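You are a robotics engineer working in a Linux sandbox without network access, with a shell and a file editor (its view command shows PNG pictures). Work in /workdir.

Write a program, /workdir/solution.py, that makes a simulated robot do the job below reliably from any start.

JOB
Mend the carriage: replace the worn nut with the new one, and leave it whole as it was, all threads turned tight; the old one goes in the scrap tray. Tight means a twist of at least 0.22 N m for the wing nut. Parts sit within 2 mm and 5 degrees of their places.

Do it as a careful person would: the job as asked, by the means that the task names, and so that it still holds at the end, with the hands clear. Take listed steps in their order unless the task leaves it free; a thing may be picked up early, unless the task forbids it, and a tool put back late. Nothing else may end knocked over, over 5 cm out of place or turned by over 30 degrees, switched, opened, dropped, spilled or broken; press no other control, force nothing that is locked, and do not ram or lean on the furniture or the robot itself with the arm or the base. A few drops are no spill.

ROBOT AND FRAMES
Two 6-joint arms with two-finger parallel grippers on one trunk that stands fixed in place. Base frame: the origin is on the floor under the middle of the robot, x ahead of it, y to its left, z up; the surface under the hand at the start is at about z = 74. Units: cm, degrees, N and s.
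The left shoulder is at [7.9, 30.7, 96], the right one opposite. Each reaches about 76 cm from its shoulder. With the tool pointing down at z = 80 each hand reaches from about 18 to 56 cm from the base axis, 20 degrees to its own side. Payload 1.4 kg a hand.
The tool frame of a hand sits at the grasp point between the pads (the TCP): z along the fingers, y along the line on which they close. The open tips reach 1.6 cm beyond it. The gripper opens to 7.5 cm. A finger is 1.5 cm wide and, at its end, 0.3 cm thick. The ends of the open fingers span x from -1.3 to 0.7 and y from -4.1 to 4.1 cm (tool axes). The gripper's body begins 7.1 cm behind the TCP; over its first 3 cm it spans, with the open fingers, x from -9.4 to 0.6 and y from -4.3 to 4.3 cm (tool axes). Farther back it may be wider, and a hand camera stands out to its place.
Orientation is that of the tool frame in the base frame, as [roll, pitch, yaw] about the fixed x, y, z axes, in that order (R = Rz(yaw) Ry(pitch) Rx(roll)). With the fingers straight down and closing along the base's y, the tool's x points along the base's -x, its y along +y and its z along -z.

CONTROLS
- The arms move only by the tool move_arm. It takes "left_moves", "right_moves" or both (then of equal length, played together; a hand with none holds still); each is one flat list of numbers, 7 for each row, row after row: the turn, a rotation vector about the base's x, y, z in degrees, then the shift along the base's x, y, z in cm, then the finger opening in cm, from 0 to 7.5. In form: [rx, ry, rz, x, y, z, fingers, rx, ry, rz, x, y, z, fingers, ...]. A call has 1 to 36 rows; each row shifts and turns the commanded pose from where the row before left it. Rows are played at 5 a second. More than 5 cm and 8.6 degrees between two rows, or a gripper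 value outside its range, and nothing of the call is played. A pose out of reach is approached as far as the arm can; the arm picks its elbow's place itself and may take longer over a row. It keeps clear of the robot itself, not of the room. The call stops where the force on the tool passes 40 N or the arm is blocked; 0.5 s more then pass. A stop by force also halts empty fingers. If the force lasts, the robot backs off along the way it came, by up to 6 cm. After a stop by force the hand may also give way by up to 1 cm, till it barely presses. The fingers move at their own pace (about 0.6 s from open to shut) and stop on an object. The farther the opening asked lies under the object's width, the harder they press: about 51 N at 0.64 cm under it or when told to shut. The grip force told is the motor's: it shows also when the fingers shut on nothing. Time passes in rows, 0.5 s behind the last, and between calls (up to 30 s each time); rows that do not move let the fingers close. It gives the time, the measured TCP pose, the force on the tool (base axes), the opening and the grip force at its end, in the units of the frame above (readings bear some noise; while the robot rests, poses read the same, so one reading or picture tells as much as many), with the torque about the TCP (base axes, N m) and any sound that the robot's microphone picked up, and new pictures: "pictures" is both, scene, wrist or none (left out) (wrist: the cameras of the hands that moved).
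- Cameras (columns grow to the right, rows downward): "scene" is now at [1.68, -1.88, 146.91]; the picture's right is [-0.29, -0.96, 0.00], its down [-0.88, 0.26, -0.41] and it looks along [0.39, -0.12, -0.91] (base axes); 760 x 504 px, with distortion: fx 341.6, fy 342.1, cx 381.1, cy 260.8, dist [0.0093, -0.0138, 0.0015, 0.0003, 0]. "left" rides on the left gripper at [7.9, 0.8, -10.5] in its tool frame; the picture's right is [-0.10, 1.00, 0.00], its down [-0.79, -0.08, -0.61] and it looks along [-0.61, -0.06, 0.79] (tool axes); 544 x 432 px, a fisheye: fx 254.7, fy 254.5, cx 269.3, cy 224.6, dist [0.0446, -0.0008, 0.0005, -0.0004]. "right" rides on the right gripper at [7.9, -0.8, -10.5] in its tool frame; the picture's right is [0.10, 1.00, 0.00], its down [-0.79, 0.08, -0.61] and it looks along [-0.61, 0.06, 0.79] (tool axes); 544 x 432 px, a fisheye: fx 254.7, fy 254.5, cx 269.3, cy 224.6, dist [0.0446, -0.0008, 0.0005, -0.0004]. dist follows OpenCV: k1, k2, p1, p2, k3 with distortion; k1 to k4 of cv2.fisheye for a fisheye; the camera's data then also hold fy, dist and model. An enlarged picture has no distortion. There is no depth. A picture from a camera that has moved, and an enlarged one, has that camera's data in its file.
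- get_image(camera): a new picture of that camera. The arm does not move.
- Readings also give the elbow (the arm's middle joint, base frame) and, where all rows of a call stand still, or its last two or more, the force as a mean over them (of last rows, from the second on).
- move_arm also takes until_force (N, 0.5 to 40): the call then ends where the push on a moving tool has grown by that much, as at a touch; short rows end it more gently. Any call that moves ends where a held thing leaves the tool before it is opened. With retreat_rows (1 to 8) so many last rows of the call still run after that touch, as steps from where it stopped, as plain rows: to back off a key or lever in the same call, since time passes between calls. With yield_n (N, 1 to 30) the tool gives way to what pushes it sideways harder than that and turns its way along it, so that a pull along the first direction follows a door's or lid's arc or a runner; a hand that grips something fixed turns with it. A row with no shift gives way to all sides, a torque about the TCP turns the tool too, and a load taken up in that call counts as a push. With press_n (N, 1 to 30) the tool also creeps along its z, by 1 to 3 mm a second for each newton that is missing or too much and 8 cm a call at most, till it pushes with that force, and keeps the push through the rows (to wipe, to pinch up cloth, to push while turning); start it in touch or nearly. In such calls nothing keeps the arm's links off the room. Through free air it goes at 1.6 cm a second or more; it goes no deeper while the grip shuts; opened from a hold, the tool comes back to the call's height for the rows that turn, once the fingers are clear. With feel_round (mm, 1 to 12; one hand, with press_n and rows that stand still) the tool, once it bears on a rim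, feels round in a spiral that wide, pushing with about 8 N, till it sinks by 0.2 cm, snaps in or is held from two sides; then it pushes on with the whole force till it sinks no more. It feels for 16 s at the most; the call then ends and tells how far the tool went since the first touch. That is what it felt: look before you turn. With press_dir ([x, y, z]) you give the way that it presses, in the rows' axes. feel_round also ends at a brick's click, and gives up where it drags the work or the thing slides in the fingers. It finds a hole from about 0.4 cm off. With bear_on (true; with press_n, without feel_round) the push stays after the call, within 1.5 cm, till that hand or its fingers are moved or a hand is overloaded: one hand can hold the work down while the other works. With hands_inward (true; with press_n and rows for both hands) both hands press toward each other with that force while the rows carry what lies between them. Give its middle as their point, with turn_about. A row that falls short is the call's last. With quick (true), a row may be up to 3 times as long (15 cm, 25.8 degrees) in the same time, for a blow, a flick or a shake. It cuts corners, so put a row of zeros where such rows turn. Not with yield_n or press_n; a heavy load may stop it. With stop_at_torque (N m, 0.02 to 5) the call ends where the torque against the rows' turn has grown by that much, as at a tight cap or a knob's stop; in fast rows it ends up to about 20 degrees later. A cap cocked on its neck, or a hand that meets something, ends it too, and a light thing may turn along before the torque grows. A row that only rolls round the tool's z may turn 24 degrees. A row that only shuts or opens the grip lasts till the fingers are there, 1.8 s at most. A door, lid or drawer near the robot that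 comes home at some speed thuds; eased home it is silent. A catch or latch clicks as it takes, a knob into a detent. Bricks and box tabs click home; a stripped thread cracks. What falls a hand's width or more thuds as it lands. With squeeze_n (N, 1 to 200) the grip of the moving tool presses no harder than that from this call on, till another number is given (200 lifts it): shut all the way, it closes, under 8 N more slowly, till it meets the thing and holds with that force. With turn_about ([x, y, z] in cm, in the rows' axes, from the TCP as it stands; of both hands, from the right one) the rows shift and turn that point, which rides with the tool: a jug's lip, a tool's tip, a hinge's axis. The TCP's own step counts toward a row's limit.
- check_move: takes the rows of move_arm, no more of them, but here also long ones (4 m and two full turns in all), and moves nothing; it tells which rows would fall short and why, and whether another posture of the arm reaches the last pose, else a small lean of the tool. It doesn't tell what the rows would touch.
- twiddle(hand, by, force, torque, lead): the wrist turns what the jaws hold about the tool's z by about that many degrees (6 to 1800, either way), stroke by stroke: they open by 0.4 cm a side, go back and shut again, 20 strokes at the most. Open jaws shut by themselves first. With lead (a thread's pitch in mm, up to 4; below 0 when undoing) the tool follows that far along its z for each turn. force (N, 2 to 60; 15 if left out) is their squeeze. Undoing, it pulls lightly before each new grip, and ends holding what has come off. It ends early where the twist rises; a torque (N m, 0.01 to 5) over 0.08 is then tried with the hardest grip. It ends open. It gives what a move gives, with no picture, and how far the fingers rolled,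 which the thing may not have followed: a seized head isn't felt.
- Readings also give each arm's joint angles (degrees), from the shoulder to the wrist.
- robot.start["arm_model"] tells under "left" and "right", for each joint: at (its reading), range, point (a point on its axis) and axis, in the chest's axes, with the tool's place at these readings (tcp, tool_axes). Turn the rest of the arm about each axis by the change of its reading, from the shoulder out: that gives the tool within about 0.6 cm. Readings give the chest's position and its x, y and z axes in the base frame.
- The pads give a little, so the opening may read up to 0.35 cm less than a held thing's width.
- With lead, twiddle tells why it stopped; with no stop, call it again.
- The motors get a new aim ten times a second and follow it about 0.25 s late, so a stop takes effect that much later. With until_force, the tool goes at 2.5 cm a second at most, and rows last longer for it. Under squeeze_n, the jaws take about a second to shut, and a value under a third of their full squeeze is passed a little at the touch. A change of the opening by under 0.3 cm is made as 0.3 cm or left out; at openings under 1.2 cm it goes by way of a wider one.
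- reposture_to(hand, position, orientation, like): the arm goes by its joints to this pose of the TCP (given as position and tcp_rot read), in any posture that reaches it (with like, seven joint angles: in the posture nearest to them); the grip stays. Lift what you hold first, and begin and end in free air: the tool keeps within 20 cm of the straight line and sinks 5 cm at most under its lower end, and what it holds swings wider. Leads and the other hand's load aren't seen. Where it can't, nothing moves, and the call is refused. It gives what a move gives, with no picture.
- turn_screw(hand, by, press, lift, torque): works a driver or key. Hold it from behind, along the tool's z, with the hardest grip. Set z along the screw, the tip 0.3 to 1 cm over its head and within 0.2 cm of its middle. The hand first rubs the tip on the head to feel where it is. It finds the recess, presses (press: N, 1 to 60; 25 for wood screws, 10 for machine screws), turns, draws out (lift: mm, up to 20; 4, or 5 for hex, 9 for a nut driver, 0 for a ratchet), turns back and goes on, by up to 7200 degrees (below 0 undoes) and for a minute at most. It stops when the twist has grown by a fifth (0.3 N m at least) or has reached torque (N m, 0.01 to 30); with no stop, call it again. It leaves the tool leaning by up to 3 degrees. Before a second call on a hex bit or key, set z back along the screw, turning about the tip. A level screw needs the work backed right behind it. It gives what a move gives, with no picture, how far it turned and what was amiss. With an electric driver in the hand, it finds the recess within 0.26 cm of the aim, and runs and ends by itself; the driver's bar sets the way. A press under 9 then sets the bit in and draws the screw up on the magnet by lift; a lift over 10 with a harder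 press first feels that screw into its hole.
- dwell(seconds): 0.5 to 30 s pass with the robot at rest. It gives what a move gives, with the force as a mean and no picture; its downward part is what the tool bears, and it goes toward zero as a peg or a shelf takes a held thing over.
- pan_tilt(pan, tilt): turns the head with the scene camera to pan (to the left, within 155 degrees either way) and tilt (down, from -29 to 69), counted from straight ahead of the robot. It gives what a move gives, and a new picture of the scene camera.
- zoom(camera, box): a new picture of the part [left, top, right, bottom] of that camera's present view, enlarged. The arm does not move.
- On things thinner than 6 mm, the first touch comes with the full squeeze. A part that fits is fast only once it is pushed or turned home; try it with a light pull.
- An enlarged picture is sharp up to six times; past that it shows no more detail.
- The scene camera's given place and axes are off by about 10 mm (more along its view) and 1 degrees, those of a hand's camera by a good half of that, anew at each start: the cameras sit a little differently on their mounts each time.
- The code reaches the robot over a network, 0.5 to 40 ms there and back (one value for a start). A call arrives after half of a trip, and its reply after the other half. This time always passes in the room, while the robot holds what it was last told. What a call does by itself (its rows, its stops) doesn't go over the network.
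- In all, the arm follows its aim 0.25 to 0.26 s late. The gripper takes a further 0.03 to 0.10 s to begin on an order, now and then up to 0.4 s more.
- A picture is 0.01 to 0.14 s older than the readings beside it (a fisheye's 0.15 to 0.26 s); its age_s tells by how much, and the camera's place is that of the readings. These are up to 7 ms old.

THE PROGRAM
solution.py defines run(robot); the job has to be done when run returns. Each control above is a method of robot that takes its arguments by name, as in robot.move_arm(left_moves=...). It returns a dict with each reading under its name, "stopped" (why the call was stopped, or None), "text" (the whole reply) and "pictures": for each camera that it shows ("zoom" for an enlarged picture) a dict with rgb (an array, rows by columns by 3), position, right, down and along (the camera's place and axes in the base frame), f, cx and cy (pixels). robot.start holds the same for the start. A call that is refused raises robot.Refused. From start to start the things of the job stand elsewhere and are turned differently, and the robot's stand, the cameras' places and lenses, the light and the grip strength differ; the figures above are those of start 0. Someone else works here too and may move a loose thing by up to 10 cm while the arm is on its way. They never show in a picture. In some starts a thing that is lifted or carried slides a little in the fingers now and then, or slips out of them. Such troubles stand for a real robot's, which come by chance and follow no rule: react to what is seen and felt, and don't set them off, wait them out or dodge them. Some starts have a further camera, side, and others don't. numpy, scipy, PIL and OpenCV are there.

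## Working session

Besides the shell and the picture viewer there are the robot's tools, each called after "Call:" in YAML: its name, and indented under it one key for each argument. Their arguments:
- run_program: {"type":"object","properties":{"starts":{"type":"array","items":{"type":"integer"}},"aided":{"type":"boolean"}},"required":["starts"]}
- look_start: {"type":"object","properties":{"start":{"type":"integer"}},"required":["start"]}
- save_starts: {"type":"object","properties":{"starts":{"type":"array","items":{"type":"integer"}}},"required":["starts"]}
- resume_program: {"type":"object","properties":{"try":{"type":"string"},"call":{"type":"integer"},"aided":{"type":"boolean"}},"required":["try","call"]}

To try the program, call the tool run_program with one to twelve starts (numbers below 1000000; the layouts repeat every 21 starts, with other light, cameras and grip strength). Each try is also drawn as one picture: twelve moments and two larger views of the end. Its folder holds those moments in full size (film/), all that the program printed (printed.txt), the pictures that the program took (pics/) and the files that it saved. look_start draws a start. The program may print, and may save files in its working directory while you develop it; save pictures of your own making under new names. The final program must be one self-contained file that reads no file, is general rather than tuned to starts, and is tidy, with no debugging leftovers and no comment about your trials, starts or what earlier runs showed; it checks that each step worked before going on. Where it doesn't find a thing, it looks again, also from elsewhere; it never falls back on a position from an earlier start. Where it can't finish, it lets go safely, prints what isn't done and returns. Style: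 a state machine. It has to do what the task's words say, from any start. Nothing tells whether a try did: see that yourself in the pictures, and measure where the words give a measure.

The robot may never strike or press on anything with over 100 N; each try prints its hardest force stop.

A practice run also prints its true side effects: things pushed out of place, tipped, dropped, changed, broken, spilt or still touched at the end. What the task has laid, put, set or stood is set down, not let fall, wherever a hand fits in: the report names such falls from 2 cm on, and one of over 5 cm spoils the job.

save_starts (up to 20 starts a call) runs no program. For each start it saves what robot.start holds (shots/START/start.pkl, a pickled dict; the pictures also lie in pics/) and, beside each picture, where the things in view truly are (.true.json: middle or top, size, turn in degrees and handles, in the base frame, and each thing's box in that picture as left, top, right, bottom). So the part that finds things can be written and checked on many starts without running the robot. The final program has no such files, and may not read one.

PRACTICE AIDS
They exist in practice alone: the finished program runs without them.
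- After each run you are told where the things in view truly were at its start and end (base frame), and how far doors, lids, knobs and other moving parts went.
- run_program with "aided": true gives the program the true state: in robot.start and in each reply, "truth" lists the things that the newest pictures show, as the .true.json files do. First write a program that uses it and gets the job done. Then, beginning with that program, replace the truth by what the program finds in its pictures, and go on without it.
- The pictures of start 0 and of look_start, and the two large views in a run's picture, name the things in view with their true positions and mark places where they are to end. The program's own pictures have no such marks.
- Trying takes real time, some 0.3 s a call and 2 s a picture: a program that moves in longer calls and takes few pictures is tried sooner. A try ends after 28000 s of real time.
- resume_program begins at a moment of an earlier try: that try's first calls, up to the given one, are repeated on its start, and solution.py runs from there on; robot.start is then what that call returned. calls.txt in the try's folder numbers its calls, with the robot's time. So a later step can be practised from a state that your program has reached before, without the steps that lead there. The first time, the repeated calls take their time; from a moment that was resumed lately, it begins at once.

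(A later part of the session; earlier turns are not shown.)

```bash
cd /workdir/dev; cat p6_job.py
```

```text
# ---------------------------------------------------------------- choosing and making moves

YAWS = np.arange(-135, 136, 7.5)
LEANS = (12, 18, 24, 30, 36, 42, 48)
HOVER = 3.5
NO_WAY = 100.
FULL_SQUEEZE = 200
LOOKOUTS = [  # x, y (to the arm's own side), z, yaw, lean, opening
    (37, 12, 96, -10, 18, 7.5), (36, 28, 96, -10, 22, 2.5), (31, 24, 95, -20, 0, 5), (35, 0, 95, -30, 10, 6.5),
    (42, 20, 94, 20, 25, 3.5), (34, 38, 94, 15, 10, 7), (44, 6, 94, -40, 25, 4.5), (27, 10, 94, -50, 0, 3)]


@dataclass
class Plan:
    cost: float
    arm: Arm
    lean: float
    yaw: float      # of the tool as it takes the thing
    goal: np.ndarray


class Handler:
    """Finds, picks, carries and puts things with either arm."""

    def __init__(self, robot):
        self.arms = [Arm(robot, side) for side in ('left', 'right')]
        self.bench = Bench()

    def travel(self, arm, goal, opening=None):
        """Go to a pose low over the things, with the other arm out of the way."""
        for other in self.arms:
            if other is not arm:
                self.withdraw(other)
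        self.skim(arm, goal, opening)

    def withdraw(self, arm):
        if not arm.resting:
            self.skim(arm, tool_at((30, arm.sign * 40, TABLE + 22)))
            arm.resting = True

    def skim(self, arm, goal, opening=None):
        points = hand_points(max(arm.width, opening or 0))
        room, step = 3., 3.5
        if arm.load:
            points = np.r_[points, carry(arm.load.offset, lattice(2, *arm.load.shape.size[:2]))]
            room, step = 1.4, 2.
        routes, length = [], norm(arm.miss(goal)[3:5]) + 1
        for detour in (0, 5, 10) if length > 20 else (0,):
            path = np.array([arm.hand] + between(arm.hand, goal, step * length / (length + detour)))
            path[:, 0, 3] -= detour * np.sin(np.linspace(0, np.pi, len(path)))
            X = np.array([carry(H, points) for H in path])
            lift = np.maximum((self.bench.heights(X, 2.) + room - X[..., 2]).max(1), 0)
            path[:, 2, 3] = np.maximum(path[:, 2, 3], maximum_filter1d((path[:, 2, 3] + lift) * (lift > 0), 3))
            routes.append((lift.max() + 2 * lift.mean() + .2 * detour, detour, path))
        path = min(routes)[2]
        if path[0, 2, 3] > arm.hand[2, 3] + .3:
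            arm.glide(path[0])
        lag = np.r_[arm.lag[:5], min(arm.lag[5], 0)] * bool(arm.load)
        arm.follow([blend(path[0], path[1], .4), *path[1:-1], blend(path[-2], path[-1], .6), path[-1]], lag, opening,
                   step + .5)
        if abs(arm.miss(goal)[5]) > .8:
            arm.glide(goal)

    def costs(self, arm, thing, M, lean, hover=HOVER):
        """How awkward a grip on the thing at M is, for each of the tool's yaws."""
        costs = np.full(len(YAWS), NO_WAY)
        offset = M[:2, 3] - arm.chain.points[0, :2]
        if norm(offset) > 75:
            return costs
        ahead = np.degrees(np.arctan2(offset[1], offset[0]))
        poses = [thing.grasp(M, yaw, lean) for yaw in YAWS]
        X = np.array([carry(H, hand_points(thing.opening)) for H in poses])
        room = X[..., 2] - self.bench.heights(X, .8, thing)
        room = np.minimum(room[:, :4].min(1) + 2.5, room[:, 4:].min(1))
        first = np.argmin(np.abs(YAWS - ahead))
        for indices in (range(first, len(YAWS)), range(first, -1, -1)):
            q = arm.chain.home
            for i in indices:
                q, slack = arm.slack(poses[i], q)
                if slack > 2:
                    slack = min(slack, arm.slack(shift(z=hover) @ poses[i], q)[1] + 1.5)
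                if slack < -8:
                    break
                if slack > 2 and room[i] > 1.2:
                    costs[i] = lean / 12 + abs(YAWS[i] - ahead) / 120 + 4 / slack + max(0, 2.4 - room[i])
        return costs

    def best_put(self, costs, M, yaw, goal, any_heading):
        """Cost and pose for putting down at goal what stands at M and is gripped at this yaw."""
        needed = wrap(heading(goal) - heading(M), 180)
        turns = YAWS - yaw if any_heading else needed + np.array([-180, 0, 180])
        total = np.interp(yaw + turns, YAWS, costs, NO_WAY, NO_WAY) + np.abs(turns) / 180
        return total.min(), pose(goal[:3, 3]) @ turn(z=heading(M) + turns[total.argmin()])

    def plan(self, thing, goal, any_heading):
        """The best way for one arm to take a thing to goal, or None."""
        M, plans = thing.pose, []
        yaws = YAWS
        if thing.shape.grip_yaw is not None:
            yaws = wrap(heading(M) + thing.shape.grip_yaw, 180) + np.array([-180, 0, 180])
        for lean, arm in product(LEANS, self.arms):
            if plans and min(plan.cost for plan in plans) < lean / 6 + .5:
                break
            takes = np.interp(yaws, YAWS, self.costs(arm, thing, M, lean), NO_WAY, NO_WAY)
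            if takes.min() < 10:
                puts = self.costs(arm, thing, goal, lean)
                for yaw, take in zip(yaws, takes):
                    put, end = self.best_put(puts, M, yaw, goal, any_heading)
                    if max(take, put) < 10:
                        plans.append(Plan(take + put, arm, lean, yaw, end))
        return min(plans, key=lambda plan: plan.cost, default=None)

    def spots(self, thing, near):
        """Bare places on the table, with room for the fingers, nearest first."""
        bench = self.bench
        a, b = thing.shape.size[:2] if thing is bench.plate else (2.5, 2.5)
        R = flat(bench.carriage.pose, 0)[:3, :3]
        places = lattice(1.5, 12, 33) + (38, 0, TABLE)
        places = places[on_grid(bench.free, places[:, None] + lattice(1, a + 1, b + 1) @ R.T).all(1)]
        around = lattice(1.5, a + 2.5, b + 1.5) @ R.T
        places = places[(bench.heights(places[:, None] + around, 1.2, thing) < TABLE + .1).all(1)]
        spots = []
        for place in sorted(places, key=lambda p: norm(p[:2] - near[:2])):
            if len(spots) < 10 and all(norm(place - spot[:3, 3]) > 4 for spot in spots):
                spots.append(pose(place, R))
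        return spots

    def look_out(self, arm, x, y, z, yaw, lean, opening):
        self.travel(arm, tool_at((x, arm.sign * y, z), arm.sign * yaw, lean), opening)
        return arm.look()

    def find(self, thing):
        """Look for a lost thing: first round its last place, then all over the table."""
        views = [(arm, lookout) for lookout in LOOKOUTS[:1] for arm in self.arms]
        views += [(arm, lookout) for arm in self.arms for lookout in LOOKOUTS[1:]]
        if thing.pose is not None:
            x, y = thing.pose[:2, 3]
            arm = self.arms[int(y < 0)]
            x, y = np.clip(x, 32, 52), arm.sign * y
            views = [(arm, (x - 2, y + dy, TABLE + 18, yaw, x - 28, 7.5)) for dy, yaw in ((0, 0), (5, -35), (-5, 25))] + views
        for arm, lookout in views:
            view = self.look_out(arm, *lookout)
            self.bench.see_carriage(arm)
            if self.bench.spot(arm, thing, view):
                return
        raise Setback(f'the {thing.name} was not found')

    def close_on(self, arm, width, squeeze=FULL_SQUEEZE):
        """Shut the fingers; True if they stop on something this wide."""
        arm.grip(0, squeeze_n=squeeze)
        if arm.width > width + .25:
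            arm.grip(0)
        return abs(arm.width - width + .1) < .35

    def check_load(self, arm):
        thing = arm.load
        if arm.width < thing.shape.grip_width - .8:
            thing.lay(thing.pose)
            thing.lost = True
            raise Setback(f'the {thing.name} slipped out of the fingers')

    def pick(self, thing, plan):
        arm, bench = plan.arm, self.bench
        start = thing.pose

        def grasp():
            turned = 0 if thing.shape.grip_yaw is None else heading(inv(start) @ thing.pose)
            return thing.grasp(thing.pose, plan.yaw + turned, plan.lean)

        def look():
            bench.see_carriage(arm)
            on_carriage = bench.is_over_seat(thing)
            if not (bench.see_near_seat(arm, thing, 1.) if on_carriage else bench.see_standing(arm, thing)):
                thing.lost = not on_carriage
                raise Setback(f'the {thing.name} is not where it was')

        self.travel(arm, shift(z=HOVER) @ grasp(), thing.opening)
        look()
        arm.glide(shift(z=.4) @ grasp())
        look()
        for higher in (0, .15, .3):
            arm.settle(shift(z=higher) @ grasp())
            if self.close_on(arm, thing.shape.grip_width):
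                thing.ride(arm)
                return self.lift_clear(arm)
            arm.grip(thing.opening)
            look()
        raise Setback(f'the grip on the {thing.name} missed')

    def lift_clear(self, arm):
        """Raise the load straight off whatever passes through it."""
        thing, bench = arm.load, self.bench
        clear = thing.pose[2, 3] + .6
        if bench.is_over_seat(thing):
            clear = bench.seat(thing)[2, 3] + self.entry(thing) + .4
        if thing.pose[2, 3] < clear:
            arm.creep(shift(z=clear - thing.pose[2, 3]) @ arm.hand, .8, 3.)
        self.check_load(arm)
        if not bench.see_held(arm) or thing.pose[2, 3] < clear - .4:
            raise Setback(f'the {thing.name} did not come up with the hand')

    def entry(self, thing):
        """The height over its seat at which a part first meets the carriage."""
        if thing in self.bench.wings:
            return STUD_TOP - WING_SEAT
        return NUT_SEAT + NEW_NUT.size[2] - PLATE_SEAT if thing is self.bench.plate else PLATE_SEAT - NUT_SEAT

    def bring(self, arm, goal, over):
        self.travel(arm, shift(z=over) @ goal @ inv(arm.load.offset))
        self.check_load(arm)
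        self.bench.see_carriage(arm)

    def release(self, arm, M):
        thing = arm.load
        arm.grip(thing.opening)
        thing.lay(M)
        arm.lift(HOVER)
        self.bench.see_carriage(arm)

    def set_down(self, arm, goal):
        """Stand the load on a level surface."""
        thing = arm.load
        self.bench.see_held(arm)
        H = goal @ inv(thing.offset)
        arm.glide(shift(z=.3) @ H)
        arm.creep(shift(z=-.3) @ H, .4, .7)
        self.bench.see_held(arm)
        if thing.pose[2, 3] > goal[2, 3] + .6:
            raise Setback(f'the {thing.name} met something on its way down')
        self.release(arm, flat(thing.pose, goal[2, 3]))
        if not self.bench.see_standing(arm, thing):
            thing.lost = True

    def wiggle(self, arm, radius):
        angle = np.linspace(0, 4 * np.pi, 17)
        size = radius * np.minimum(1, 2 * np.sin(angle / 4))
        path = np.c_[np.zeros((17, 2)), 5 * np.sin(angle * 1.5), np.cos(angle), np.sin(angle), np.zeros(17)]
        arm.nudge(*np.diff(path * size[:, None], axis=0))

    def insert(self, arm, goal):
        """Lower the load onto its seat, feeling for the way in where it sticks."""
        thing, bench = arm.load, self.bench
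        entry, home = self.entry(thing), THREAD if thing in bench.wings else 0

        def hand_for(height):
            self.check_load(arm)
            bench.see_carriage(arm)
            if not bench.see_held(arm):
                raise Setback(f'the {thing.name} is not seen in the fingers')
            return shift(z=height) @ goal @ inv(thing.offset)

        self.bring(arm, goal, entry + 1.5)
        for _ in range(3):
            arm.glide(hand_for(entry + .5))
            arm.settle(hand_for(entry + .35), .05, .25)
            H = hand_for(home - .15)
            for radius in (.2, .3, .4, 0):
                arm.creep(H, .3, .8 if radius == .2 else .3)
                H = hand_for(home - .15)
                dinsert(bench, arm, thing, goal)  # DEV
                if bench.height(thing) < home + .2:
                    return self.release(arm, flat(thing.pose, goal[2, 3] + home))
                if radius:
                    self.wiggle(arm, radius)
            self.lift_clear(arm)
        raise Setback(f'the {thing.name} does not go in')

    def set_aside(self, arm):
        """Stand the load on the nearest bare place."""
        thing = arm.load
        lean = np.degrees(np.arccos(-(inv(thing.offset))[2, 2]))
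        for spot in self.spots(thing, thing.pose[:3, 3]):
            cost, goal = self.best_put(self.costs(arm, thing, spot, lean), thing.pose, yaw_of(arm.hand), spot,
                                       thing is not self.bench.plate)
            if cost < 10:
                self.bring(arm, goal, 1.4)
                return self.set_down(arm, goal)
        raise Setback(f'there is no room for the {thing.name}')

    def park(self, thing, near):
        """Move a thing to a bare place near this point."""
        for spot in self.spots(thing, near):
            plan = self.plan(thing, spot, thing is not self.bench.plate)
            if plan:
                self.pick(thing, plan)
                self.bring(plan.arm, plan.goal, 1.4)
                return self.set_down(plan.arm, plan.goal)
        raise Setback(f'the {thing.name} cannot be reached')

    def fetch(self, thing, goal, any_heading):
        """Pick a thing up so that it can be put at goal, by way of the table's middle if need be."""
        for _ in range(2):
            if thing.lost:
                self.find(thing)
            plan = self.plan(thing, goal, any_heading)
            dplan(thing, plan)  # DEV
            if plan and plan.lean <= 36:
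                self.pick(thing, plan)
                return plan
            self.park(thing, np.array([40., 0]))
        raise Setback(f'the {thing.name} cannot be brought to its place')
```

```bash
cd /workdir/dev; cat p7_states.py; cat dbg.py; cat tail.py; cat build.py
```

```text
# ---------------------------------------------------------------- turning a wing nut

DOWN = np.array([0, 0, 0, 0, 0, -1.])
HUB_WIDTH = 1.7
STROKE_SQUEEZE = 30
TIGHT = .38         # N m; the margin over the job's 0.22 covers the friction in the reading


class Turner:
    """Turns a wing nut on its stud, stroke by stroke, within the yaws that an arm can reach."""

    def __init__(self, handler, wing):
        self.handler, self.bench, self.wing = handler, handler.bench, wing
        options = []
        for arm, lean in product(handler.arms, (18, 24, 30)):
            costs = handler.costs(arm, wing, self.bench.seat(wing), lean, hover=1.8)
            for (i, low), (j, high) in product(enumerate(YAWS), repeat=2):
                if 90 < high - low <= 180 and costs[i:j + 1].max() < 10:
                    score = (high - low) / 30 + 2 * (high - low == 180) - costs[i:j + 1].mean()
                    options.append((score, arm, lean, low, high))
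        if not options:
            raise Setback('a wing nut is out of reach')
        _, self.arm, self.lean, self.low, self.high = max(options, key=lambda option: option[0])
        self.yaw, self.sag, self.by_tips = (self.low + self.high) / 2, 0., True
        dwindow(self)  # DEV

    @property
    def height(self):
        return self.bench.height(self.wing)

    def poses(self, end, step):
        """Tool poses round the stud, up to this yaw."""
        M = shift(z=self.height) @ self.bench.seat(self.wing)
        yaws = np.linspace(self.yaw, end, int(abs(end - self.yaw) / step) + 2)[1:]
        self.yaw = end
        return [self.wing.grasp(M, yaw, self.lean) for yaw in yaws]

    def look(self):
        for _ in range(3):
            if self.bench.see_on_stud(self.arm, self.wing):
                return
            self.arm.grip(self.arm.opening)
            self.bench.see_carriage(self.arm)
        raise Setback('a wing nut is not seen on its stud')

    def approach(self):
        """Bring the open fingers down round the wing nut."""
        self.handler.travel(self.arm, shift(z=HOVER) @ self.poses(self.yaw, 1)[0], self.wing.opening)
        self.bench.see_carriage(self.arm)
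        self.look()
        self.arm.glide(self.poses(self.yaw, 1)[0])
        self.sag = -self.arm.lag[5]

    def grip(self, way, squeeze):
        """Swing the open fingers back as far as they can take the wing tips or, in a narrow window, the hub."""
        arm, wing = self.arm, self.wing
        period = 180 if self.high - self.low >= 180 else 90
        start = self.low if way > 0 else self.high
        for _ in range(3):
            yaw = start + way * ((way * (heading(wing.pose) - start) + 4) % period - 4)
            if abs(yaw - self.yaw) > 6:
                poses = self.poses(yaw, 14)
                arm.follow(poses + poses[-1:], DOWN * (self.sag + .1), swing=17, quick=True)
            self.look()
            if abs(wrap(heading(wing.pose) - self.yaw, 90)) < 6:
                break
        arm.settle(self.poses(self.yaw + wrap(heading(wing.pose) - self.yaw, 90), 90)[0], .15, .2, 4)
        self.sag, self.by_tips = -arm.lag[5], abs(wrap(heading(wing.pose) - self.yaw, 180)) < 45
        if not self.handler.close_on(arm, wing.shape.grip_width if self.by_tips else HUB_WIDTH, squeeze):
            raise Setback('the grip on a wing nut missed')
        dstroke(self)  # DEV

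    def turn_to(self, yaw, press=0.):
        self.wing.lay(shift(z=(yaw - self.yaw) * PITCH / 360) @ spin(self.wing.pose, yaw - self.yaw))
        self.arm.follow(self.poses(yaw, 7.6), DOWN * (self.sag - press))

    def comes_off(self):
        """Pull lightly; the hand goes back down if the thread still holds."""
        arm, before = self.arm, self.arm.hand
        self.wing.ride(arm)
        resting, lag = self.wing.pose, arm.lag
        arm.lift(2.3)
        dtug(arm, before)  # DEV
        if arm.hand[2, 3] > before[2, 3] + .85:
            return True
        self.wing.lay(resting)
        arm.follow([shift(z=z) @ before for z in (1.8, 1.2, .6, .2, 0)], lag)
        return False

    def undo(self):
        """Turn the wing nut off its stud; it ends in the hand."""
        arm = self.arm
        self.approach()
        for _ in range(45):
            self.grip(1, FULL_SQUEEZE if self.height < .1 else STROKE_SQUEEZE)
            nearly_off = self.height > THREAD - .22
            self.turn_to(self.high, .3 * nearly_off)
            if nearly_off and self.by_tips and self.comes_off():
                arm.grip(0, squeeze_n=FULL_SQUEEZE)
                return self.handler.lift_clear(arm)
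            arm.grip(self.wing.opening)
        raise Setback('a wing nut does not come off')

    def is_tight(self):
        """Turn on in small steps until the twist rises."""
        twists = [self.arm.torque[2]]
        while self.yaw > self.low and twists[-1] < TIGHT:
            self.turn_to(max(self.low, self.yaw - (4 if twists[-1] > .12 else 7)))
            twists.append(self.arm.torque[2])
        dtwists(self, twists)  # DEV
        return twists[-1] >= TIGHT

    def do_up(self):
        """Run the wing nut down its stud and tighten it."""
        arm, wing = self.arm, self.wing
        self.approach()
        for _ in range(60):
            self.grip(-1, FULL_SQUEEZE if self.height < .2 else STROKE_SQUEEZE)
            free = (self.height - .03) / PITCH * 360
            if free > 10:
                self.turn_to(max(self.low, self.yaw - free), .35 if self.height > THREAD - .15 else 0)
            tight = self.yaw > self.low and self.is_tight()
            arm.grip(wing.opening)
            if tight:
                self.look()
                return arm.lift(HOVER)
        raise Setback('a wing nut does not come tight')


# ---------------------------------------------------------------- the job

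class Job(Handler):
    """Each state does one step, checks it and names the next one."""

    def __init__(self, robot):
        super().__init__(robot)
        self.tight = [False, False]

    def survey(self):
        bench = self.bench
        for arm in self.arms:
            for count, lookout in enumerate(LOOKOUTS):
                if count >= 3 and arm.calibrations >= 2 and arm.sightings >= 2:
                    break
                view = self.look_out(arm, *lookout)
                arm.calibrate()
                if arm.sightings and bench.see_carriage(arm) or bench.spot_carriage(arm, view):
                    bench.map(arm, view)
                    for thing in (bench.new, bench.tray):
                        if thing.lost:
                            bench.spot(arm, thing, view)
            if not (arm.calibrations and arm.sightings):
                raise Setback('the carriage was not found')
        for thing in (bench.new, bench.tray):
            if thing.lost:
                self.find(thing)
        return 'take_off_wing_nuts'

    def take_off_wing_nuts(self):
        for wing in self.bench.wings:
            if self.bench.is_over_seat(wing):
                turner = Turner(self, wing)
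                turner.undo()
                self.set_aside(turner.arm)
        return 'take_off_plate'

    def take_off_plate(self):
        bench = self.bench
        bench.cover(False)
        if bench.is_over_seat(bench.plate):
            self.park(bench.plate, bench.plate.pose[:3, 3])
        return 'scrap_worn_nut'

    def scrap_worn_nut(self):
        bench = self.bench
        if bench.tray.lost:
            self.find(bench.tray)
        before = bench.tray.pose
        plan = self.fetch(bench.worn, before @ shift(z=TRAY_FLOOR), True)
        self.bring(plan.arm, plan.goal, 4)
        if not bench.see_standing(plan.arm, bench.tray):
            bench.tray.lost = True
            raise Setback('the scrap tray is not where it was')
        self.set_down(plan.arm, bench.tray.pose @ inv(before) @ plan.goal)
        return 'seat_new_nut'

    def put_on_seat(self, thing):
        bench = self.bench
        if not bench.is_seated(thing):
            plan = self.fetch(thing, bench.seat(thing), False)
            self.insert(plan.arm, plan.goal)
            if not (bench.see_near_seat(plan.arm, thing, 1.) and bench.is_seated(thing)):
                raise Setback(f'the {thing.name} does not sit in its place')

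    def seat_new_nut(self):
        self.put_on_seat(self.bench.new)
        return 'put_on_plate'

    def put_on_plate(self):
        self.put_on_seat(self.bench.plate)
        self.bench.cover(True)
        return 'put_on_wing_nuts'

    def put_on_wing_nuts(self):
        bench = self.bench
        for i, wing in enumerate(bench.wings):
            if not bench.is_over_seat(wing):
                plan = self.fetch(wing, shift(z=THREAD) @ bench.seat(wing), True)
                self.insert(plan.arm, shift(z=-THREAD) @ plan.goal)
            if not self.tight[i]:
                dstate(self, 'put_on_wing_nuts')  # DEV
                Turner(self, wing).do_up()
                self.tight[i] = True
        return 'clear_hands'

    def clear_hands(self):
        for arm in self.arms:
            self.withdraw(arm)
        return 'done'

    def recover(self):
        """Empty the hands after a setback, and lift them clear."""
        for arm in self.arms:
            if arm.resting:
                continue
            thing = arm.load
            if thing and arm.width > thing.shape.grip_width - .8 and self.bench.see_held(arm):
                self.lift_clear(arm)
                self.set_aside(arm)
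                continue
            if thing:
                thing.lay(thing.pose)
                thing.lost = True
            arm.grip(min(arm.width + 1.6, 7.5) if arm.opening == 0 else arm.opening)
            arm.lift(HOVER)
            self.bench.see_carriage(arm)
            if thing and norm((thing.pose - self.bench.seat(thing))[:2, 3]) < 1.5:
                thing.lay(flat(thing.pose, 0) @ shift(z=self.bench.seat(thing)[2, 3]))
                thing.lost = not self.bench.see_near_seat(arm, thing, 1.)


MOST_SETBACKS = 12


def run(robot):
    job, state, setbacks, shaken = Job(robot), 'survey', 0, False
    job, state = dresume(job, state)  # DEV
    while state != 'done' and setbacks < MOST_SETBACKS:
        try:
            if shaken:
                job.recover()
                shaken = False
            dstate(job, state)  # DEV
            state = getattr(job, state)()
        except (Setback, robot.Refused) as trouble:
            print(f'{state}: {trouble}')
            setbacks, shaken = setbacks + 1, True
            dsetback(job, setbacks)  # DEV
    dextra(job)  # DEV


import pickle, time, os, traceback
from PIL import Image
np.set_printoptions(precision=2, suppress=True, linewidth=190)
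SIGHTS=[];RESUME=None;DR=[None]
class Rec:
    def __init__(s,robot):
        s.r=robot;s.start=robot.start;s.Refused=robot.Refused;s.log=[];s.n=0;s.last=robot.start;s.truth={};s.npic=0;s.base=0
        s.keep('start',{},robot.start)
    def keep(s,name,kw,r):
        c=dict(r);c['pictures']={k:{a:b for a,b in p.items() if a!='rgb'} for k,p in (r.get('pictures') or {}).items()}
        s.log.append((name,kw,c));s.t=r.get('time_s',getattr(s,'__dict__').get('t',0))
        if r.get('truth'): s.truth=r['truth']
        for l in r['text'].split('\n'):
            if name=='move_arm' and not l.startswith(('left','right','chest','head','time','truth')): print('   #',s.n,l[:200])
    def __getattr__(s,name):
        def call(**kw):
            r=getattr(s.r,name)(**kw);s.n+=1;s.keep(name,kw,r);return r
        return call
    def save(s):
        pickle.dump(s.log,open('log.pkl','wb'));pickle.dump(SIGHTS,open('sights.pkl','wb'))
def dtruth(name,near=None):
    T=[t for t in DR[0].truth if t['name']==name and 'centre' in t] if DR[0] else []
    if near is not None: T=sorted(T,key=lambda t:norm(np.array(t['centre'][:2])-near[:2,3]))[:1]
    return [(t['centre'],t['yaw'],t['tilt']) for t in T]
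def dp(M): return f"{M[:3,3]} h{heading(M):.1f} t{tilt(M):.1f}"
def dsight(bench,arm,thing,guesses,offsets,doubt,view,best):
    if not DR[0]: return
    n=DR[0].n
    SIGHTS.append(dict(n=n,side=arm.side,thing=bench.things.index(thing),guesses=guesses,offsets=offsets,doubt=doubt,hand=arm.hand,mount=arm.mount,width=arm.width,
        poses=[None if t.lost else t.pose for t in bench.things],bare=cshape(bench),M=best and best.M,count=best and best.count,share=best and best.share,held=thing.holder is not None))
    if not best.count: log(f'  [{n}] {thing.name}: nothing');return
    W=arm.camera@best.M;C=bench.carriage.pose
    if thing is bench.carriage and C is not None:
        d=untwist(inv(C)@W)
        if best.share<.85 or norm(d[3:])>.25 or best.count<45: log(f'  [{n}] {arm.side[0]} carriage {best.count} {best.share:.2f} off {d}')
    else: log(f"  [{n}] {arm.side[0]} {thing.name} {best.count} {best.share:.2f} {dp(W if C is None else inv(C)@W)}",f"held, slid {untwist(inv(thing.pose)@W)}" if thing.holder else '',dtruth(thing.name,W))
def cshape(b):
    sh=b.carriage.shape
    return True if sh is BARE_CARRIAGE else False if sh is WHOLE_CARRIAGE else sh.edges.keywords['plate']
def setshape(b,c): b.carriage.shape=BARE_CARRIAGE if c is True else WHOLE_CARRIAGE if c is False else replace(BARE_CARRIAGE,edges=partial(whole_carriage_edges,plate=c))
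def dplan(thing,plan): log('PLAN',thing.name,plan and (round(float(plan.cost),2),plan.arm.side,plan.lean,round(plan.yaw),dp(plan.goal)))
def dwindow(w): log('WINDOW',w.arm.side,w.lean,w.low,w.high)
def dstroke(t): log(f"    grip yaw {t.yaw:.0f} {'tips' if t.by_tips else 'hub'} w {t.arm.width} h {t.height:.3f} sag {t.sag:.2f} t {DR[0].t}")
def dtug(arm,before): log(f'    [{DR[0].n}] tug {arm.hand[2,3]-before[2,3]:.2f} F',arm.reply[arm.side+'_wrist_force'])
def dtwists(t,tw): print('    twists',round(t.yaw),t.arm.width,' '.join(f'{x*100:.0f}' for x in tw))
def dinsert(bench,arm,thing,goal): print(f'  [{DR[0].n}] INSERT',thing.name,untwist(inv(goal)@thing.pose),'lag',(arm.reading-arm.aim)[:3,3],'F',arm.reply[arm.side+'_wrist_force'],dtruth(thing.name,thing.pose))
MAXSET=[12]
def dsetback(job,n):
    log(traceback.format_exc());print('  at call',DR[0].n,'t',DR[0].t)
    if n>=MAXSET[0]: raise SystemError('stop')
def log(*a):
    with open('detail.txt','a') as f: _print(*a,file=f)
_print=print
def print(*a): log(*a);_print(*a)
def dstate(job,state):
    r=DR[0];print('STATE',state,'call',r.n+getattr(r,'base',0),'t',r.t,'cpu',round(time.process_time()))
    b=job.bench
    D=dict(state=state,arms=[{k:v for k,v in a.__dict__.items() if k not in('robot','chain','lens','load','reply')} for a in job.arms],things=[(t.rest,t.lost) for t in b.things],
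        job={k:v for k,v in job.__dict__.items() if k not in('arms','bench')},maps=(b.free,b.white,b.leaflet),bare=cshape(b),start=r.start)
    pickle.dump(D,open(f'state_{r.n+getattr(r,"base",0)}.pkl','wb'))
def dresume(job,state):
    if not RESUME: return job,state
    D=DR[0].D
    for a,d in zip(job.arms,D['arms']): a.__dict__.update(d)
    b=job.bench;job.__dict__.update(D['job'])
    for t,(rest,lost) in zip(b.things,D['things']): t.rest,t.lost=rest,lost
    b.free,b.white,b.leaflet=D['maps']
    setshape(b,D['bare'])
    return job,D['state']
def dextra(job): pass


_run=run
def run(robot):
    r=DR[0]=Rec(robot)
    if RESUME:
        r.D=pickle.load(open(f'/workdir/runs/{RESUME[0]}/state_{RESUME[1]}.pkl','rb'));r.start=r.D['start'];r.base=RESUME[1]
    try: _run(r)
    except Exception: print(traceback.format_exc()[-900:])
    finally: r.save()
import sys,re
parts=''.join(open(f'/workdir/dev/{p}.py').read() for p in('p1_geom','p2_vision','p3_models','p4_arm','p5_bench','p6_job','p7_states'))
if sys.argv[1:2]==['final']:
    out=''.join(l for l in parts.splitlines(True) if '# DEV' not in l)
else:
    out=parts+open('/workdir/dev/dbg.py').read()
    for a in sys.argv[1:]:
        if a.endswith('.py'): out+=open('/workdir/dev/'+a).read()
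        else: r,n=a.split(':');out+=f'RESUME=({r!r},{n})\n'
    out+=open('/workdir/dev/tail.py').read()
open('/workdir/solution.py','w').write(out);compile(out,'solution.py','exec')
```

```bash
cd /workdir/dev; cat p2_vision.py; cat p3_models.py
```

```text
# ---------------------------------------------------------------- pictures and edge fitting

# Colour weights that are higher inside an outline than outside it; ANY takes any contrast.
WARM = np.array([1., 0, -1])
BRIGHT_RED = np.array([1., 0, 0])
RED = np.array([.5, -1, .5])
NOT_BLUE = np.array([0, 2., -2])
LIGHT = np.ones(3) / 3
DARK = -LIGHT
ANY = np.zeros(3)


class View:
    """A picture and its lens."""

    def __init__(self, picture):
        self.rgb = np.asarray(picture['rgb'], np.float32)
        self.size = np.array(self.rgb.shape[1::-1])
        self.f = np.array([picture['f'], picture.get('fy', picture['f'])])
        self.centre = np.array([picture['cx'], picture['cy']])
        self.fisheye = np.array(picture['dist'][:4]) if picture.get('model') == 'fisheye' else None

    def bend(self, angle):
        return angle * (1 + sum(k * angle ** (2 * i + 2) for i, k in enumerate(self.fisheye)))

    def project(self, X):
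        if self.fisheye is None:
            return X[..., :2] / np.maximum(X[..., 2:], .5) * self.f + self.centre
        r = norm(X[..., :2], axis=-1, keepdims=True) + 1e-9
        return X[..., :2] / r * self.bend(np.minimum(np.arctan2(r, X[..., 2:]), 1.6)) * self.f + self.centre

    def rays(self, uv):
        xy = (np.asarray(uv, float) - self.centre) / self.f
        if self.fisheye is not None:
            r = norm(xy, axis=-1, keepdims=True) + 1e-9
            angles = np.linspace(0, 1.5, 200)
            xy = xy / r * np.tan(np.interp(r, self.bend(angles), angles))
        return np.concatenate([xy, np.ones_like(xy[..., :1])], -1)

    def shows(self, X, margin=4):
        uv = self.project(X)
        return (X[..., 2] > 2) & (uv > margin).all(-1) & (uv < self.size - 1 - margin).all(-1)

    def blurred(self, sigma):
        soft = copy.copy(self)
        soft.rgb = cv2.GaussianBlur(self.rgb, (0, 0), sigma)
        return soft

    def colours(self, uv):
        flat = np.asarray(uv, np.float32).reshape(len(uv), -1, 2)
        out = cv2.remap(self.rgb, flat[..., 0], flat[..., 1], cv2.INTER_LINEAR, borderMode=cv2.BORDER_REPLICATE)
        return out.reshape(uv.shape[:-1] + (3,))


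def rounded(a, b, r, step=.3, centre=(0, 0)):
    """Outline of a rounded rectangle: rows of x, y and the outward normal."""
    rows = []
    for k, corner in enumerate([(a - r, b - r), (r - a, b - r), (r - a, r - b), (a - r, r - b)]):
        n = np.array([np.cos(k * np.pi / 2), np.sin(k * np.pi / 2)])
        length = 2 * ((a if k % 2 else b) - r)
        count = round(length / step)
        for i in range(count):
            rows.append([*(corner + r * n + np.array([n[1], -n[0]]) * length * (1 - (i + .5) / count)), *n])
        count = round(r * np.pi / 2 / step)
        for i in range(count):
            angle = (k + (i + .5) / count) * np.pi / 2
            n = np.array([np.cos(angle), np.sin(angle)])
            rows.append([*(corner + r * n), *n])
    return np.array(rows) + [*centre, 0, 0]


def circle(r, centre=(0, 0), count=24):
    angle = (np.arange(count) + .5) * 2 * np.pi / count
    n = np.c_[np.cos(angle), np.sin(angle)]
    return np.c_[r * n + centre, n]


def rim(outline, z, colour):
    """Edge samples (point, tangent, colour weights) of an outline at height z."""
    n = len(outline)
    return np.c_[outline[:, :2], np.broadcast_to(z, n), -outline[:, 3], outline[:, 2], np.zeros(n),
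                 np.tile(colour, (n, 1))]


def line(a, b, colour, count):
    """Edge samples from a to b, with the inside on their left as the camera sees them."""
    a, b = np.array(a, float), np.array(b, float)
    return np.c_[np.linspace(a, b, count), np.tile(np.r_[(b - a) / norm(b - a), colour], (count, 1))]


def facing(outline, eye):
    return ((eye[:2] - outline[:, :2]) * outline[:, 2:]).sum(1) > 0


def lathe(*profile, centre=(0, 0)):
    """Corner points of a round part from its (radius, height) profile."""
    return np.vstack([rim(circle(r, centre, 48), z, ANY)[:, :3] for r, z in profile])


def slab(outline, z0, z1):
    return np.vstack([rim(outline, z, ANY)[:, :3] for z in (z0, z1)])


def silhouette(corners, eye, colour, step):
    """Edge samples round a convex part as it is seen from the eye."""
    rays = corners - eye
    along = rays.mean(0)
    u = np.cross(along, (.6, .8, .01))
    v = np.cross(along, u)
    image = rays @ np.c_[u / norm(u), v / norm(v)] / (rays @ along)[:, None] * (along @ along)
    ring = ConvexHull(image).vertices[::-1]
    ring = np.r_[ring, ring[0]]
    ends = np.r_[0, np.cumsum(norm(np.diff(image[ring], axis=0), axis=1))]
    at = np.interp(np.arange(step / 2, ends[-1], step), ends, np.arange(len(ring)))
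    a, b = corners[ring[at.astype(int)]], corners[ring[at.astype(int) + 1]]
    return np.c_[a + (at % 1)[:, None] * (b - a), (b - a) / norm(b - a, axis=1)[:, None], np.tile(colour, (len(at), 1))]


def prism(outline, z0, z1, grow=0.):
    """A convex solid as rows of half spaces."""
    o = outline[np.unique(outline[:, 2:].round(2), axis=0, return_index=True)[1]]
    sides = np.c_[o[:, 2:], np.zeros(len(o)), -(o[:, :2] * o[:, 2:]).sum(1) - grow]
    return np.r_[sides, [[0, 0, 1, -z1 - grow], [0, 0, -1, z0]]]


def hull(points, grow=0.):
    return np.unique(ConvexHull(points).equations.round(5), axis=0) - [0, 0, 0, grow]


def placed(solids, M):
    return [S @ inv(M) for S in solids]


def hidden(points, eye, solids):
    out = np.zeros(len(points), bool)
    for S in solids:
        depth, rate = points @ S[:, :3].T + S[:, 3], (eye - points) @ S[:, :3].T
        t = -depth / np.where(np.abs(rate) < 1e-9, 1e-9, rate)
        out |= np.where(rate >= 0, t, 1).min(1) > np.maximum(np.where(rate < 0, t, 0).max(1), .004)
    return out


def unhidden(edges, eye, solids):
    return edges[~hidden(edges[:, :3], eye, solids)]


def normals(view, M, edges):
    """Pixel, tangent and outward normal of every sample."""
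    uv = view.project(carry(M, edges[:, :3]))
    t = view.project(carry(M, edges[:, :3] + .01 * edges[:, 3:6])) - uv
    t /= norm(t, axis=1)[:, None] + 1e-12
    return uv, t, np.c_[-t[:, 1], t[:, 0]]


def strength(step, edges):
    """How much a colour step from outside to inside speaks for each edge."""
    colour = edges[:, 6:]
    return np.where(colour.any(1), (step * colour).sum(-1), norm(step, axis=-1) / 1.7)


def visible(view, M, model, blockers):
    eye = inv(M)[:3, 3]
    edges = unhidden(model(eye), eye, placed(blockers, inv(M)))
    return edges[view.shows(carry(M, edges[:, :3]))]


def scan(view, guesses, offsets, model, gap, blockers=(), keep=1):
    """The guesses, each moved by its best offset, whose edges stand out most; gap is in pixels."""
    soft, ranked = view.blurred(gap / 2), []
    for M in guesses:
        edges = visible(view, M, model, blockers)
        if len(edges) >= 8:
            n = gap * normals(view, M, edges)[2]
            uv = view.project(carry(M, edges[:, :3]) + offsets[:, None])
            score = np.tanh(strength(soft.colours(uv - n) - soft.colours(uv + n), edges) / 25).mean(1)
            ranked.append((score.max(), pose(offsets[score.argmax()]) @ M))
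    return [M for _, M in sorted(ranked, key=lambda entry: -entry[0])[:keep]]


def search(view, M, edges, reach):
    """Where the picture has each edge, within reach pixels of the model."""
    offsets = np.arange(-reach - 3, reach + 3.1, .5)
    uv, t, n = normals(view, M, edges)
    grid = (uv[:, None, None] + offsets[:, None, None] * n[:, None, None]
            + np.array([-1.5, 0, 1.5])[:, None] * t[:, None, None])
    slope = 2 * gaussian_filter1d(view.colours(grid).mean(2), 2, axis=1, order=1, mode='nearest')
    g = strength(-slope.swapaxes(0, 1), edges).T
    core = g[:, 6:-6]
    peaks = np.where((core >= g[:, 5:-7]) & (core >= g[:, 7:-5]), core, 0)
    k = np.argmax(peaks * np.exp(-.5 * (offsets[6:-6] / reach) ** 2), 1)
    i = np.arange(len(edges))
    a, b, c = g[i, k + 5], g[i, k + 6], g[i, k + 7]
    offset = offsets[k + 6] + .5 * np.clip(.5 * (a - c) / np.minimum(a - 2 * b + c, -1e-6), -1, 1)
    return uv + offset[:, None] * n, n, peaks[i, k] > 2


class Match:
    """A fitted pose in the camera's frame, with its support and its information matrix."""

    def __init__(self, M, count=0, share=0., information=None):
        self.M, self.count, self.share, self.information = M, count, share, information


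def fit(view, guess, model, doubt, reaches=(12, 7, 4, 3, 3), blockers=(), start=None):
    """Fit model(eye) -> edges to the picture; doubt is the covariance of the guess."""
    M = guess if start is None else start
    prior = inv(doubt)
    for reach in reaches:
        edges = visible(view, M, model, blockers)
        if len(edges) < 8:
            return Match(M)
        points = edges[:, :3]
        found, n, clear = search(view, M, edges, reach)
        for tolerance in (.6, .4, .3, .25):
            X = carry(M, points)
            uv = view.project(X)
            error = ((found - uv) * n).sum(1)
            g = np.stack([((view.project(X + 1e-3 * axis) - uv) * n).sum(1) for axis in M[:3, :3].T], 1) * 1e3
            J = np.c_[np.radians(np.cross(points, g)), g]
            s = max(1., reach * tolerance)
            w = clear / (1 + (error / s) ** 2) ** 2 / (1.5 * s) ** 2
            information = J.T @ (J * w[:, None])
            M = M @ twist(np.linalg.solve(information + prior, J.T @ (w * error) - prior @ untwist(inv(guess) @ M)))
    good = clear & (np.abs(((found - view.project(carry(M, points))) * n).sum(1)) < 1.5)
    match = Match(M, good.sum(), good.mean(), information)
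    match.debug = (view, points, good)  # DEV
    return match


# ---------------------------------------------------------------- shapes

def finger_edges(width):
    """The fingers' outer edges and ends as the hand's camera sees them."""
    edges = []
    for s in (-1, 1):
        for sections in (((1.35, .33), (-.6, .668)), ((-1.2, .792), (-3.5, 1.735))):
            ends = [(.62 - .006 * z, s * (width / 2 + thick), z) for z, thick in sections]
            edges.append(line(*ends[::-s], DARK, 10))
        y = s * (width / 2 + .19)
        edges.append(line((.61, y + .04, 1.6), (.61, y - .04, 1.6), DARK, 3))
    return np.vstack(edges)


FINGER = [(1.6, -.4, .3), (-.85, -2.8, .7), (-3.5, -7, 1.8), (-4.5, -9.4, 4)]  # z, back edge's x, thickness


def hand_solids(width, grow=.2):
    fingers = [hull([(x, s * (width / 2 + y), z) for z, back, thick in FINGER[i:i + 2]
                     for x in (.65, back) for y in (0, thick)], grow) for s in (-1, 1) for i in range(3)]
    return fingers + [hull(list(product((-9.4, .8), (-8, 8), (-4.5, -12))))]


def hand_points(width):
    """Points on the underside of the hand and its camera; the first four are the fingertips."""
    fingers = [(x, s * (width / 2 + thick), z) for z, back, thick in FINGER for x in (.6, back) for s in (-1, 1)]
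    body = product((.6, -4.4, -9.6), (-3, 0, 3), [-5.5])
    camera = product((2, 5, 7.5, 9.5), (-1.5, 1.5), [-10.8])
    return np.array([*fingers, *body, *camera])


@dataclass
class Shape:
    """A kind of thing, in a frame on its underside with y along its length."""
    edges: callable          # eye -> edge samples
    solids: list             # prisms that cover it
    size: tuple              # half width, half length, height
    tint: float              # its blueness is below this, the table's being 1
    area: float              # of its patch of colour from above
    grip_width: float = 0.
    grip_height: float = 0.  # of the fingertips
    grip_yaw: float = None   # None for a round thing


def block(a, b, r, z0, z1, centre=(0, 0)):
    return prism(rounded(a + .08, b + .08, r, centre=centre), z0, z1 - .06)


STUDS = (-6.4, 6.4)
PITCH = .125        # of the studs' thread
THREAD = .7         # height over the plate at which a wing nut comes off its thread
PLATE_SEAT, NUT_SEAT, WING_SEAT, STUD_TOP, TRAY_FLOOR = 4., 3.2, 4.8, 5.93, .4

BASE_RIM = rounded(4.99, 10.48, 0, .4)
SCREW_RIMS = np.vstack([circle(.5, (x, y), 12) for x in (-3.895, 3.895) for y in (-9.39, 9.39)])
BOSS_RIM, LOBE_RIM = rounded(2.9, 3.39, .5), rounded(1.59, 7.99, .8)
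BODY_RIM = np.r_[BOSS_RIM[(np.abs(BOSS_RIM[:, 0]) > 1.8)], LOBE_RIM[np.abs(LOBE_RIM[:, 1]) > 3.6]]
POCKET_RIM = rounded(2.275, 2.575, 0)
BODY = [block(2.9, 3.4, .5, 1.2, 4), block(1.6, 8, .8, 1.2, 4)] + [block(.4, .4, .4, 4, STUD_TOP, (0, y)) for y in STUDS]
PLATE_RIM = rounded(2.5, 8, .9)
WING = [(.64, .4), (.82, .38), (1.3, .6), (1.795, 1.15), (1.905, 1.8), (1.742, 2.115), (1.55, 2.19), (1.098, 2.19),
        (.642, 1.17)]
WING_PARTS = [np.array([(x, s * r, z) for r, z in WING for x in (-.195, .195)]) for s in (-1, 1)]
WING_PARTS.append(lathe((.72, 0), (.853, .13), (.853, 1.075)))
WING_HULLS = [hull(part, -.02) for part in WING_PARTS]
FLANGE_RIM = np.array([(2.19 * np.sign(x), y, np.sign(x), 0) if abs(x) > 2.19 else (x, y, nx, ny)
                       for x, y, nx, ny in circle(2.485, count=60)])
BARREL = lathe((1.8, .8), (1.8, 3.88), (1.65, 4))
BARREL_HULL = [hull(BARREL, -.02)]
FITTED_PARTS = [block(1.8, 1.8, 1.8, 4, 7.2), block(2.55, 8, .9, 4, 4.8)] \
    + [block(.9, 1.9, .9, 4.8, 7, (0, y)) for y in STUDS]
TRAY_CORNERS = slab(rounded(6, 6.5, 1), 0, 2.8)


def bare_carriage_edges(eye):
    edges = np.r_[rim(BASE_RIM[~facing(BASE_RIM, eye)], 1.16, NOT_BLUE), rim(SCREW_RIMS, 1.25, DARK),
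                  rim(BODY_RIM, 3.98, LIGHT), rim(POCKET_RIM, 3.98, DARK)]
    return unhidden(edges, eye, BODY)


def whole_carriage_edges(eye, plate=shift(z=PLATE_SEAT)):
    outline = plate_edges(eye)
    outline[:, :3] = carry(plate, outline[:, :3])
    return unhidden(np.r_[bare_carriage_edges(eye), outline], eye, FITTED_PARTS)


def plate_edges(eye):
    return rim(PLATE_RIM, .755, WARM)


def wing_nut_edges(eye):
    return unhidden(np.vstack([silhouette(part, eye, ANY, .12) for part in WING_PARTS]), eye, WING_HULLS)


def ring_edges(z):
    return np.r_[rim(circle(1.66), z + 4.01, RED), rim(circle(1.14), z + 4.01, -RED)]


def barrel_edges(eye):
    edges = silhouette(BARREL, eye, ANY, .25)
    return edges[edges[:, 2] > 1.2]


def worn_nut_edges(eye):
    sides = barrel_edges(eye)
    return np.r_[sides[sides[:, 2] < 3.8], ring_edges(0)]


def new_nut_edges(eye):
    top, bore = circle(1.8, count=40), circle(1.)
    return np.r_[barrel_edges(eye), unhidden(rim(FLANGE_RIM, .8, BRIGHT_RED), eye, BARREL_HULL),
                 rim(top[facing(top, eye)], 3.88, BRIGHT_RED), rim(bore[~facing(bore, eye)], 3.85, -BRIGHT_RED)]


def tray_edges(eye):
    return silhouette(TRAY_CORNERS, eye, WARM, .4)


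NUT_SOLIDS = [block(2.2, 2.5, 2, 0, .8), block(1.8, 1.8, 1.8, .8, 4)]
TRAY_SOLIDS = [block(6, 6.5, 0, 0, TRAY_FLOOR)] + [block(.15, 6.5, 0, 0, 2.8, (x, 0)) for x in (-5.85, 5.85)] \
    + [block(6, .15, 0, 0, 2.8, (0, y)) for y in (-6.35, 6.35)]
WHOLE_CARRIAGE = Shape(whole_carriage_edges, BODY + [block(5, 10.5, 0, 0, 1.2)], (5, 10.5, 6), -.4, 85)
BARE_CARRIAGE = Shape(bare_carriage_edges, WHOLE_CARRIAGE.solids, (5, 10.5, 6), -.4, 85)
PLATE = Shape(plate_edges, [block(2.5, 8, .9, 0, .8)], (2.5, 8, .8), -.4, 70, 5., .2, 90.)
WING_NUT = Shape(wing_nut_edges, [block(.85, .85, .85, 0, 1.1), block(.2, 1.9, .2, .4, 2.2)], (.85, 1.9, 2.2),
                 .65, 4, 3.8, .28, 0.)
WORN_NUT = Shape(worn_nut_edges, NUT_SOLIDS, (2.5, 2.5, 4), 0, 24, 3.6, 1.8)
NEW_NUT = Shape(new_nut_edges, NUT_SOLIDS, (2.5, 2.5, 4), -.4, 24, 3.6, 1.8)
TRAY = Shape(tray_edges, TRAY_SOLIDS, (6, 6.5, 2.8), -.4, 170)
```

```bash
cd /workdir/dev; cat t5.py; cat lib.py; python3 t5.py 022_start13:798 022_start13:801:0 022_start13:801 022_start13:817; grep -n "^  \[79[0-9]\]\|^  \[8[0-2][0-9]\]" ../runs/022_start13/detail.txt | head -50
```

```text
exec(open('t4.py').read().split("if __name__")[0])
ims=[]
for arg in sys.argv[1:]:
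    run,*n=arg.split(':');b,a,t,s,v,log=rebuild(run,*map(int,n))
    t0=time.time()
    if t.holder:
        t.ride(a);b.see_held(a)
    else: b.sight(a,t,s['guesses'],s['offsets'],s['doubt'],v)
    m=LAST[0];print(arg,m.count,round(m.share,2),dp(a.camera@m.M),round(time.time()-t0,2))
    ims.append(label(overlay(m) if hasattr(m,'debug') else v.rgb.astype(np.uint8),f'{arg} {m and m.count} {m and m.share:.2f}'))
sheet(ims,3)
import json,os,glob
for _f in ('p1_geom','p2_vision','p3_models','p4_arm','p5_bench','p6_job','p7_states','dbg'):
    exec(open(os.path.dirname(os.path.abspath(__file__))+'/'+_f+'.py').read())
def load(f):
    d=json.load(open(f.replace('.png','.json')));d['rgb']=np.array(Image.open(f).convert('RGB'))
    v=View(d);v.T=pose(d['position'],rot(rotvec(np.c_[d['right'],d['down'],d['along']])));return v
def plane(v,M,A,u,w,eu,ew,k=100,grid=.5):
    us=np.arange(eu[0],eu[1],1/k);ws=np.arange(ew[1],ew[0],-1/k)
    X=np.array(A)+us[None,:,None]*np.array(u)+ws[:,None,None]*np.array(w)
    im=np.clip(v.colours(v.project(carry(M,X))),0,255).astype(np.uint8)
    if grid:
        for i,x in enumerate(us):
            if abs(wrap(x,grid))<.5/k: im[::4,i]=(0,255,0) if abs(x)>1e-3 else (255,255,0)
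        for i,x in enumerate(ws):
            if abs(wrap(x,grid))<.5/k: im[i,::4]=(0,255,0) if abs(x)>1e-3 else (255,255,0)
    return im
def overlay(m,k=1):
    v,P,good=m.debug;im=cv2.resize(v.rgb.astype(np.uint8),None,fx=k,fy=k,interpolation=cv2.INTER_CUBIC)
    for u,g in zip(v.project(carry(m.M,P)),good): cv2.circle(im,tuple(((u+.5)*k-.5).round().astype(int)),1,(0,255,0) if g else (255,0,255),-1)
    return im
def sheet(ims,cols,name='/workdir/pics/m.png'):
    h=max(i.shape[0] for i in ims);w=max(i.shape[1] for i in ims);W=np.zeros((h*((len(ims)+cols-1)//cols),w*cols,3),np.uint8)
    for k,i in enumerate(ims): W[k//cols*h:k//cols*h+i.shape[0],k%cols*w:k%cols*w+i.shape[1]]=i
    Image.fromarray(W).save(name)
def getlog(run):
    d=glob.glob('/workdir/runs/'+run)[0]
    log=pickle.load(open(d+'/log.pkl','rb'))
    fs=sorted(f for f in glob.glob(d+'/pics/*.png') if not os.path.basename(f).startswith('000'))
    for k,p in log[0][2]['pictures'].items():
        f=f'{d}/pics/000_{k}.png'
        if os.path.exists(f): p['file']=f
    need=sum(len(r['pictures']) for n,kw,r in log[1:]);fs=fs[len(fs)-need:]
    for n,kw,r in log[1:]:
        for k,p in sorted(r['pictures'].items()):
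            f=fs.pop(0);assert f.endswith(k+'.png'),(f,k);p['file']=f
    return log
def pic(p): return dict(p,rgb=np.array(Image.open(p['file']).convert('RGB')))
class Fake:
    def __init__(s,log): s.start=dict(log[0][2],pictures={k:pic(p) for k,p in log[0][2]['pictures'].items()})
print=_print
022_start13:798 59 0.57 [47.96  7.61 79.35] h54.4 t1.5 0.19
022_start13:801:0 65 0.8 [47.68  1.21 74.12] h-2.6 t0.6 0.06
022_start13:801 52 0.48 [47.95  7.61 79.27] h50.9 t0.5 0.16
022_start13:817 55 0.51 [47.96  7.61 79.23] h51.1 t0.7 0.36
263:  [791] l carriage 49 0.61 off [ 0.06 -0.32  0.2  -0.01  0.05 -0.07]
264:  [792] l wing nut 99 0.92 [0.01 6.38 5.37] h62.0 t1.1  [([48.5, 8.4, 80.6], 153.0, 0)]
266:  [798] l wing nut 59 0.57 [0.01 6.4  5.35] h56.6 t1.5  [([48.5, 8.4, 80.5], -27.0, 0)]
267:  [801] l carriage 65 0.80 off [-0.56 -0.21 -0.33 -0.02 -0.01  0.12]
268:  [801] l wing nut 52 0.48 [0.   6.4  5.27] h53.2 t0.5  [([48.5, 8.4, 80.5], -27.0, 0)]
269:  [804] l carriage 65 0.80 off [-0.57  0.02 -0.3  -0.04 -0.01  0.08]
270:  [804] l wing nut 51 0.47 [0.01 6.4  5.26] h52.6 t0.5  [([48.5, 8.4, 80.5], -27.0, 0)]
292:  [814] l wing nut 80 0.84 [0.   6.4  5.49] h63.0 t0.8  [([48.5, 8.4, 80.5], -27.0, 0)]
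293:  [817] l carriage 65 0.81 off [-0.24 -0.1  -0.29 -0.13 -0.01 -0.06]
294:  [817] l wing nut 55 0.51 [0.01 6.4  5.23] h53.3 t0.7  [([48.5, 8.4, 80.5], -27.0, 0)]
295:  [820] l wing nut 52 0.48 [0.01 6.4  5.24] h52.9 t0.5  [([48.5, 8.4, 80.5], -27.0, 0)]
296:  [823] l carriage 66 0.81 off [-0.52 -0.   -0.33 -0.05 -0.02  0.09]
297:  [823] l wing nut 53 0.53 [0.01 6.4  5.28] h54.3 t1.1  [([48.5, 8.4, 80.5], -27.0, 0)]
```

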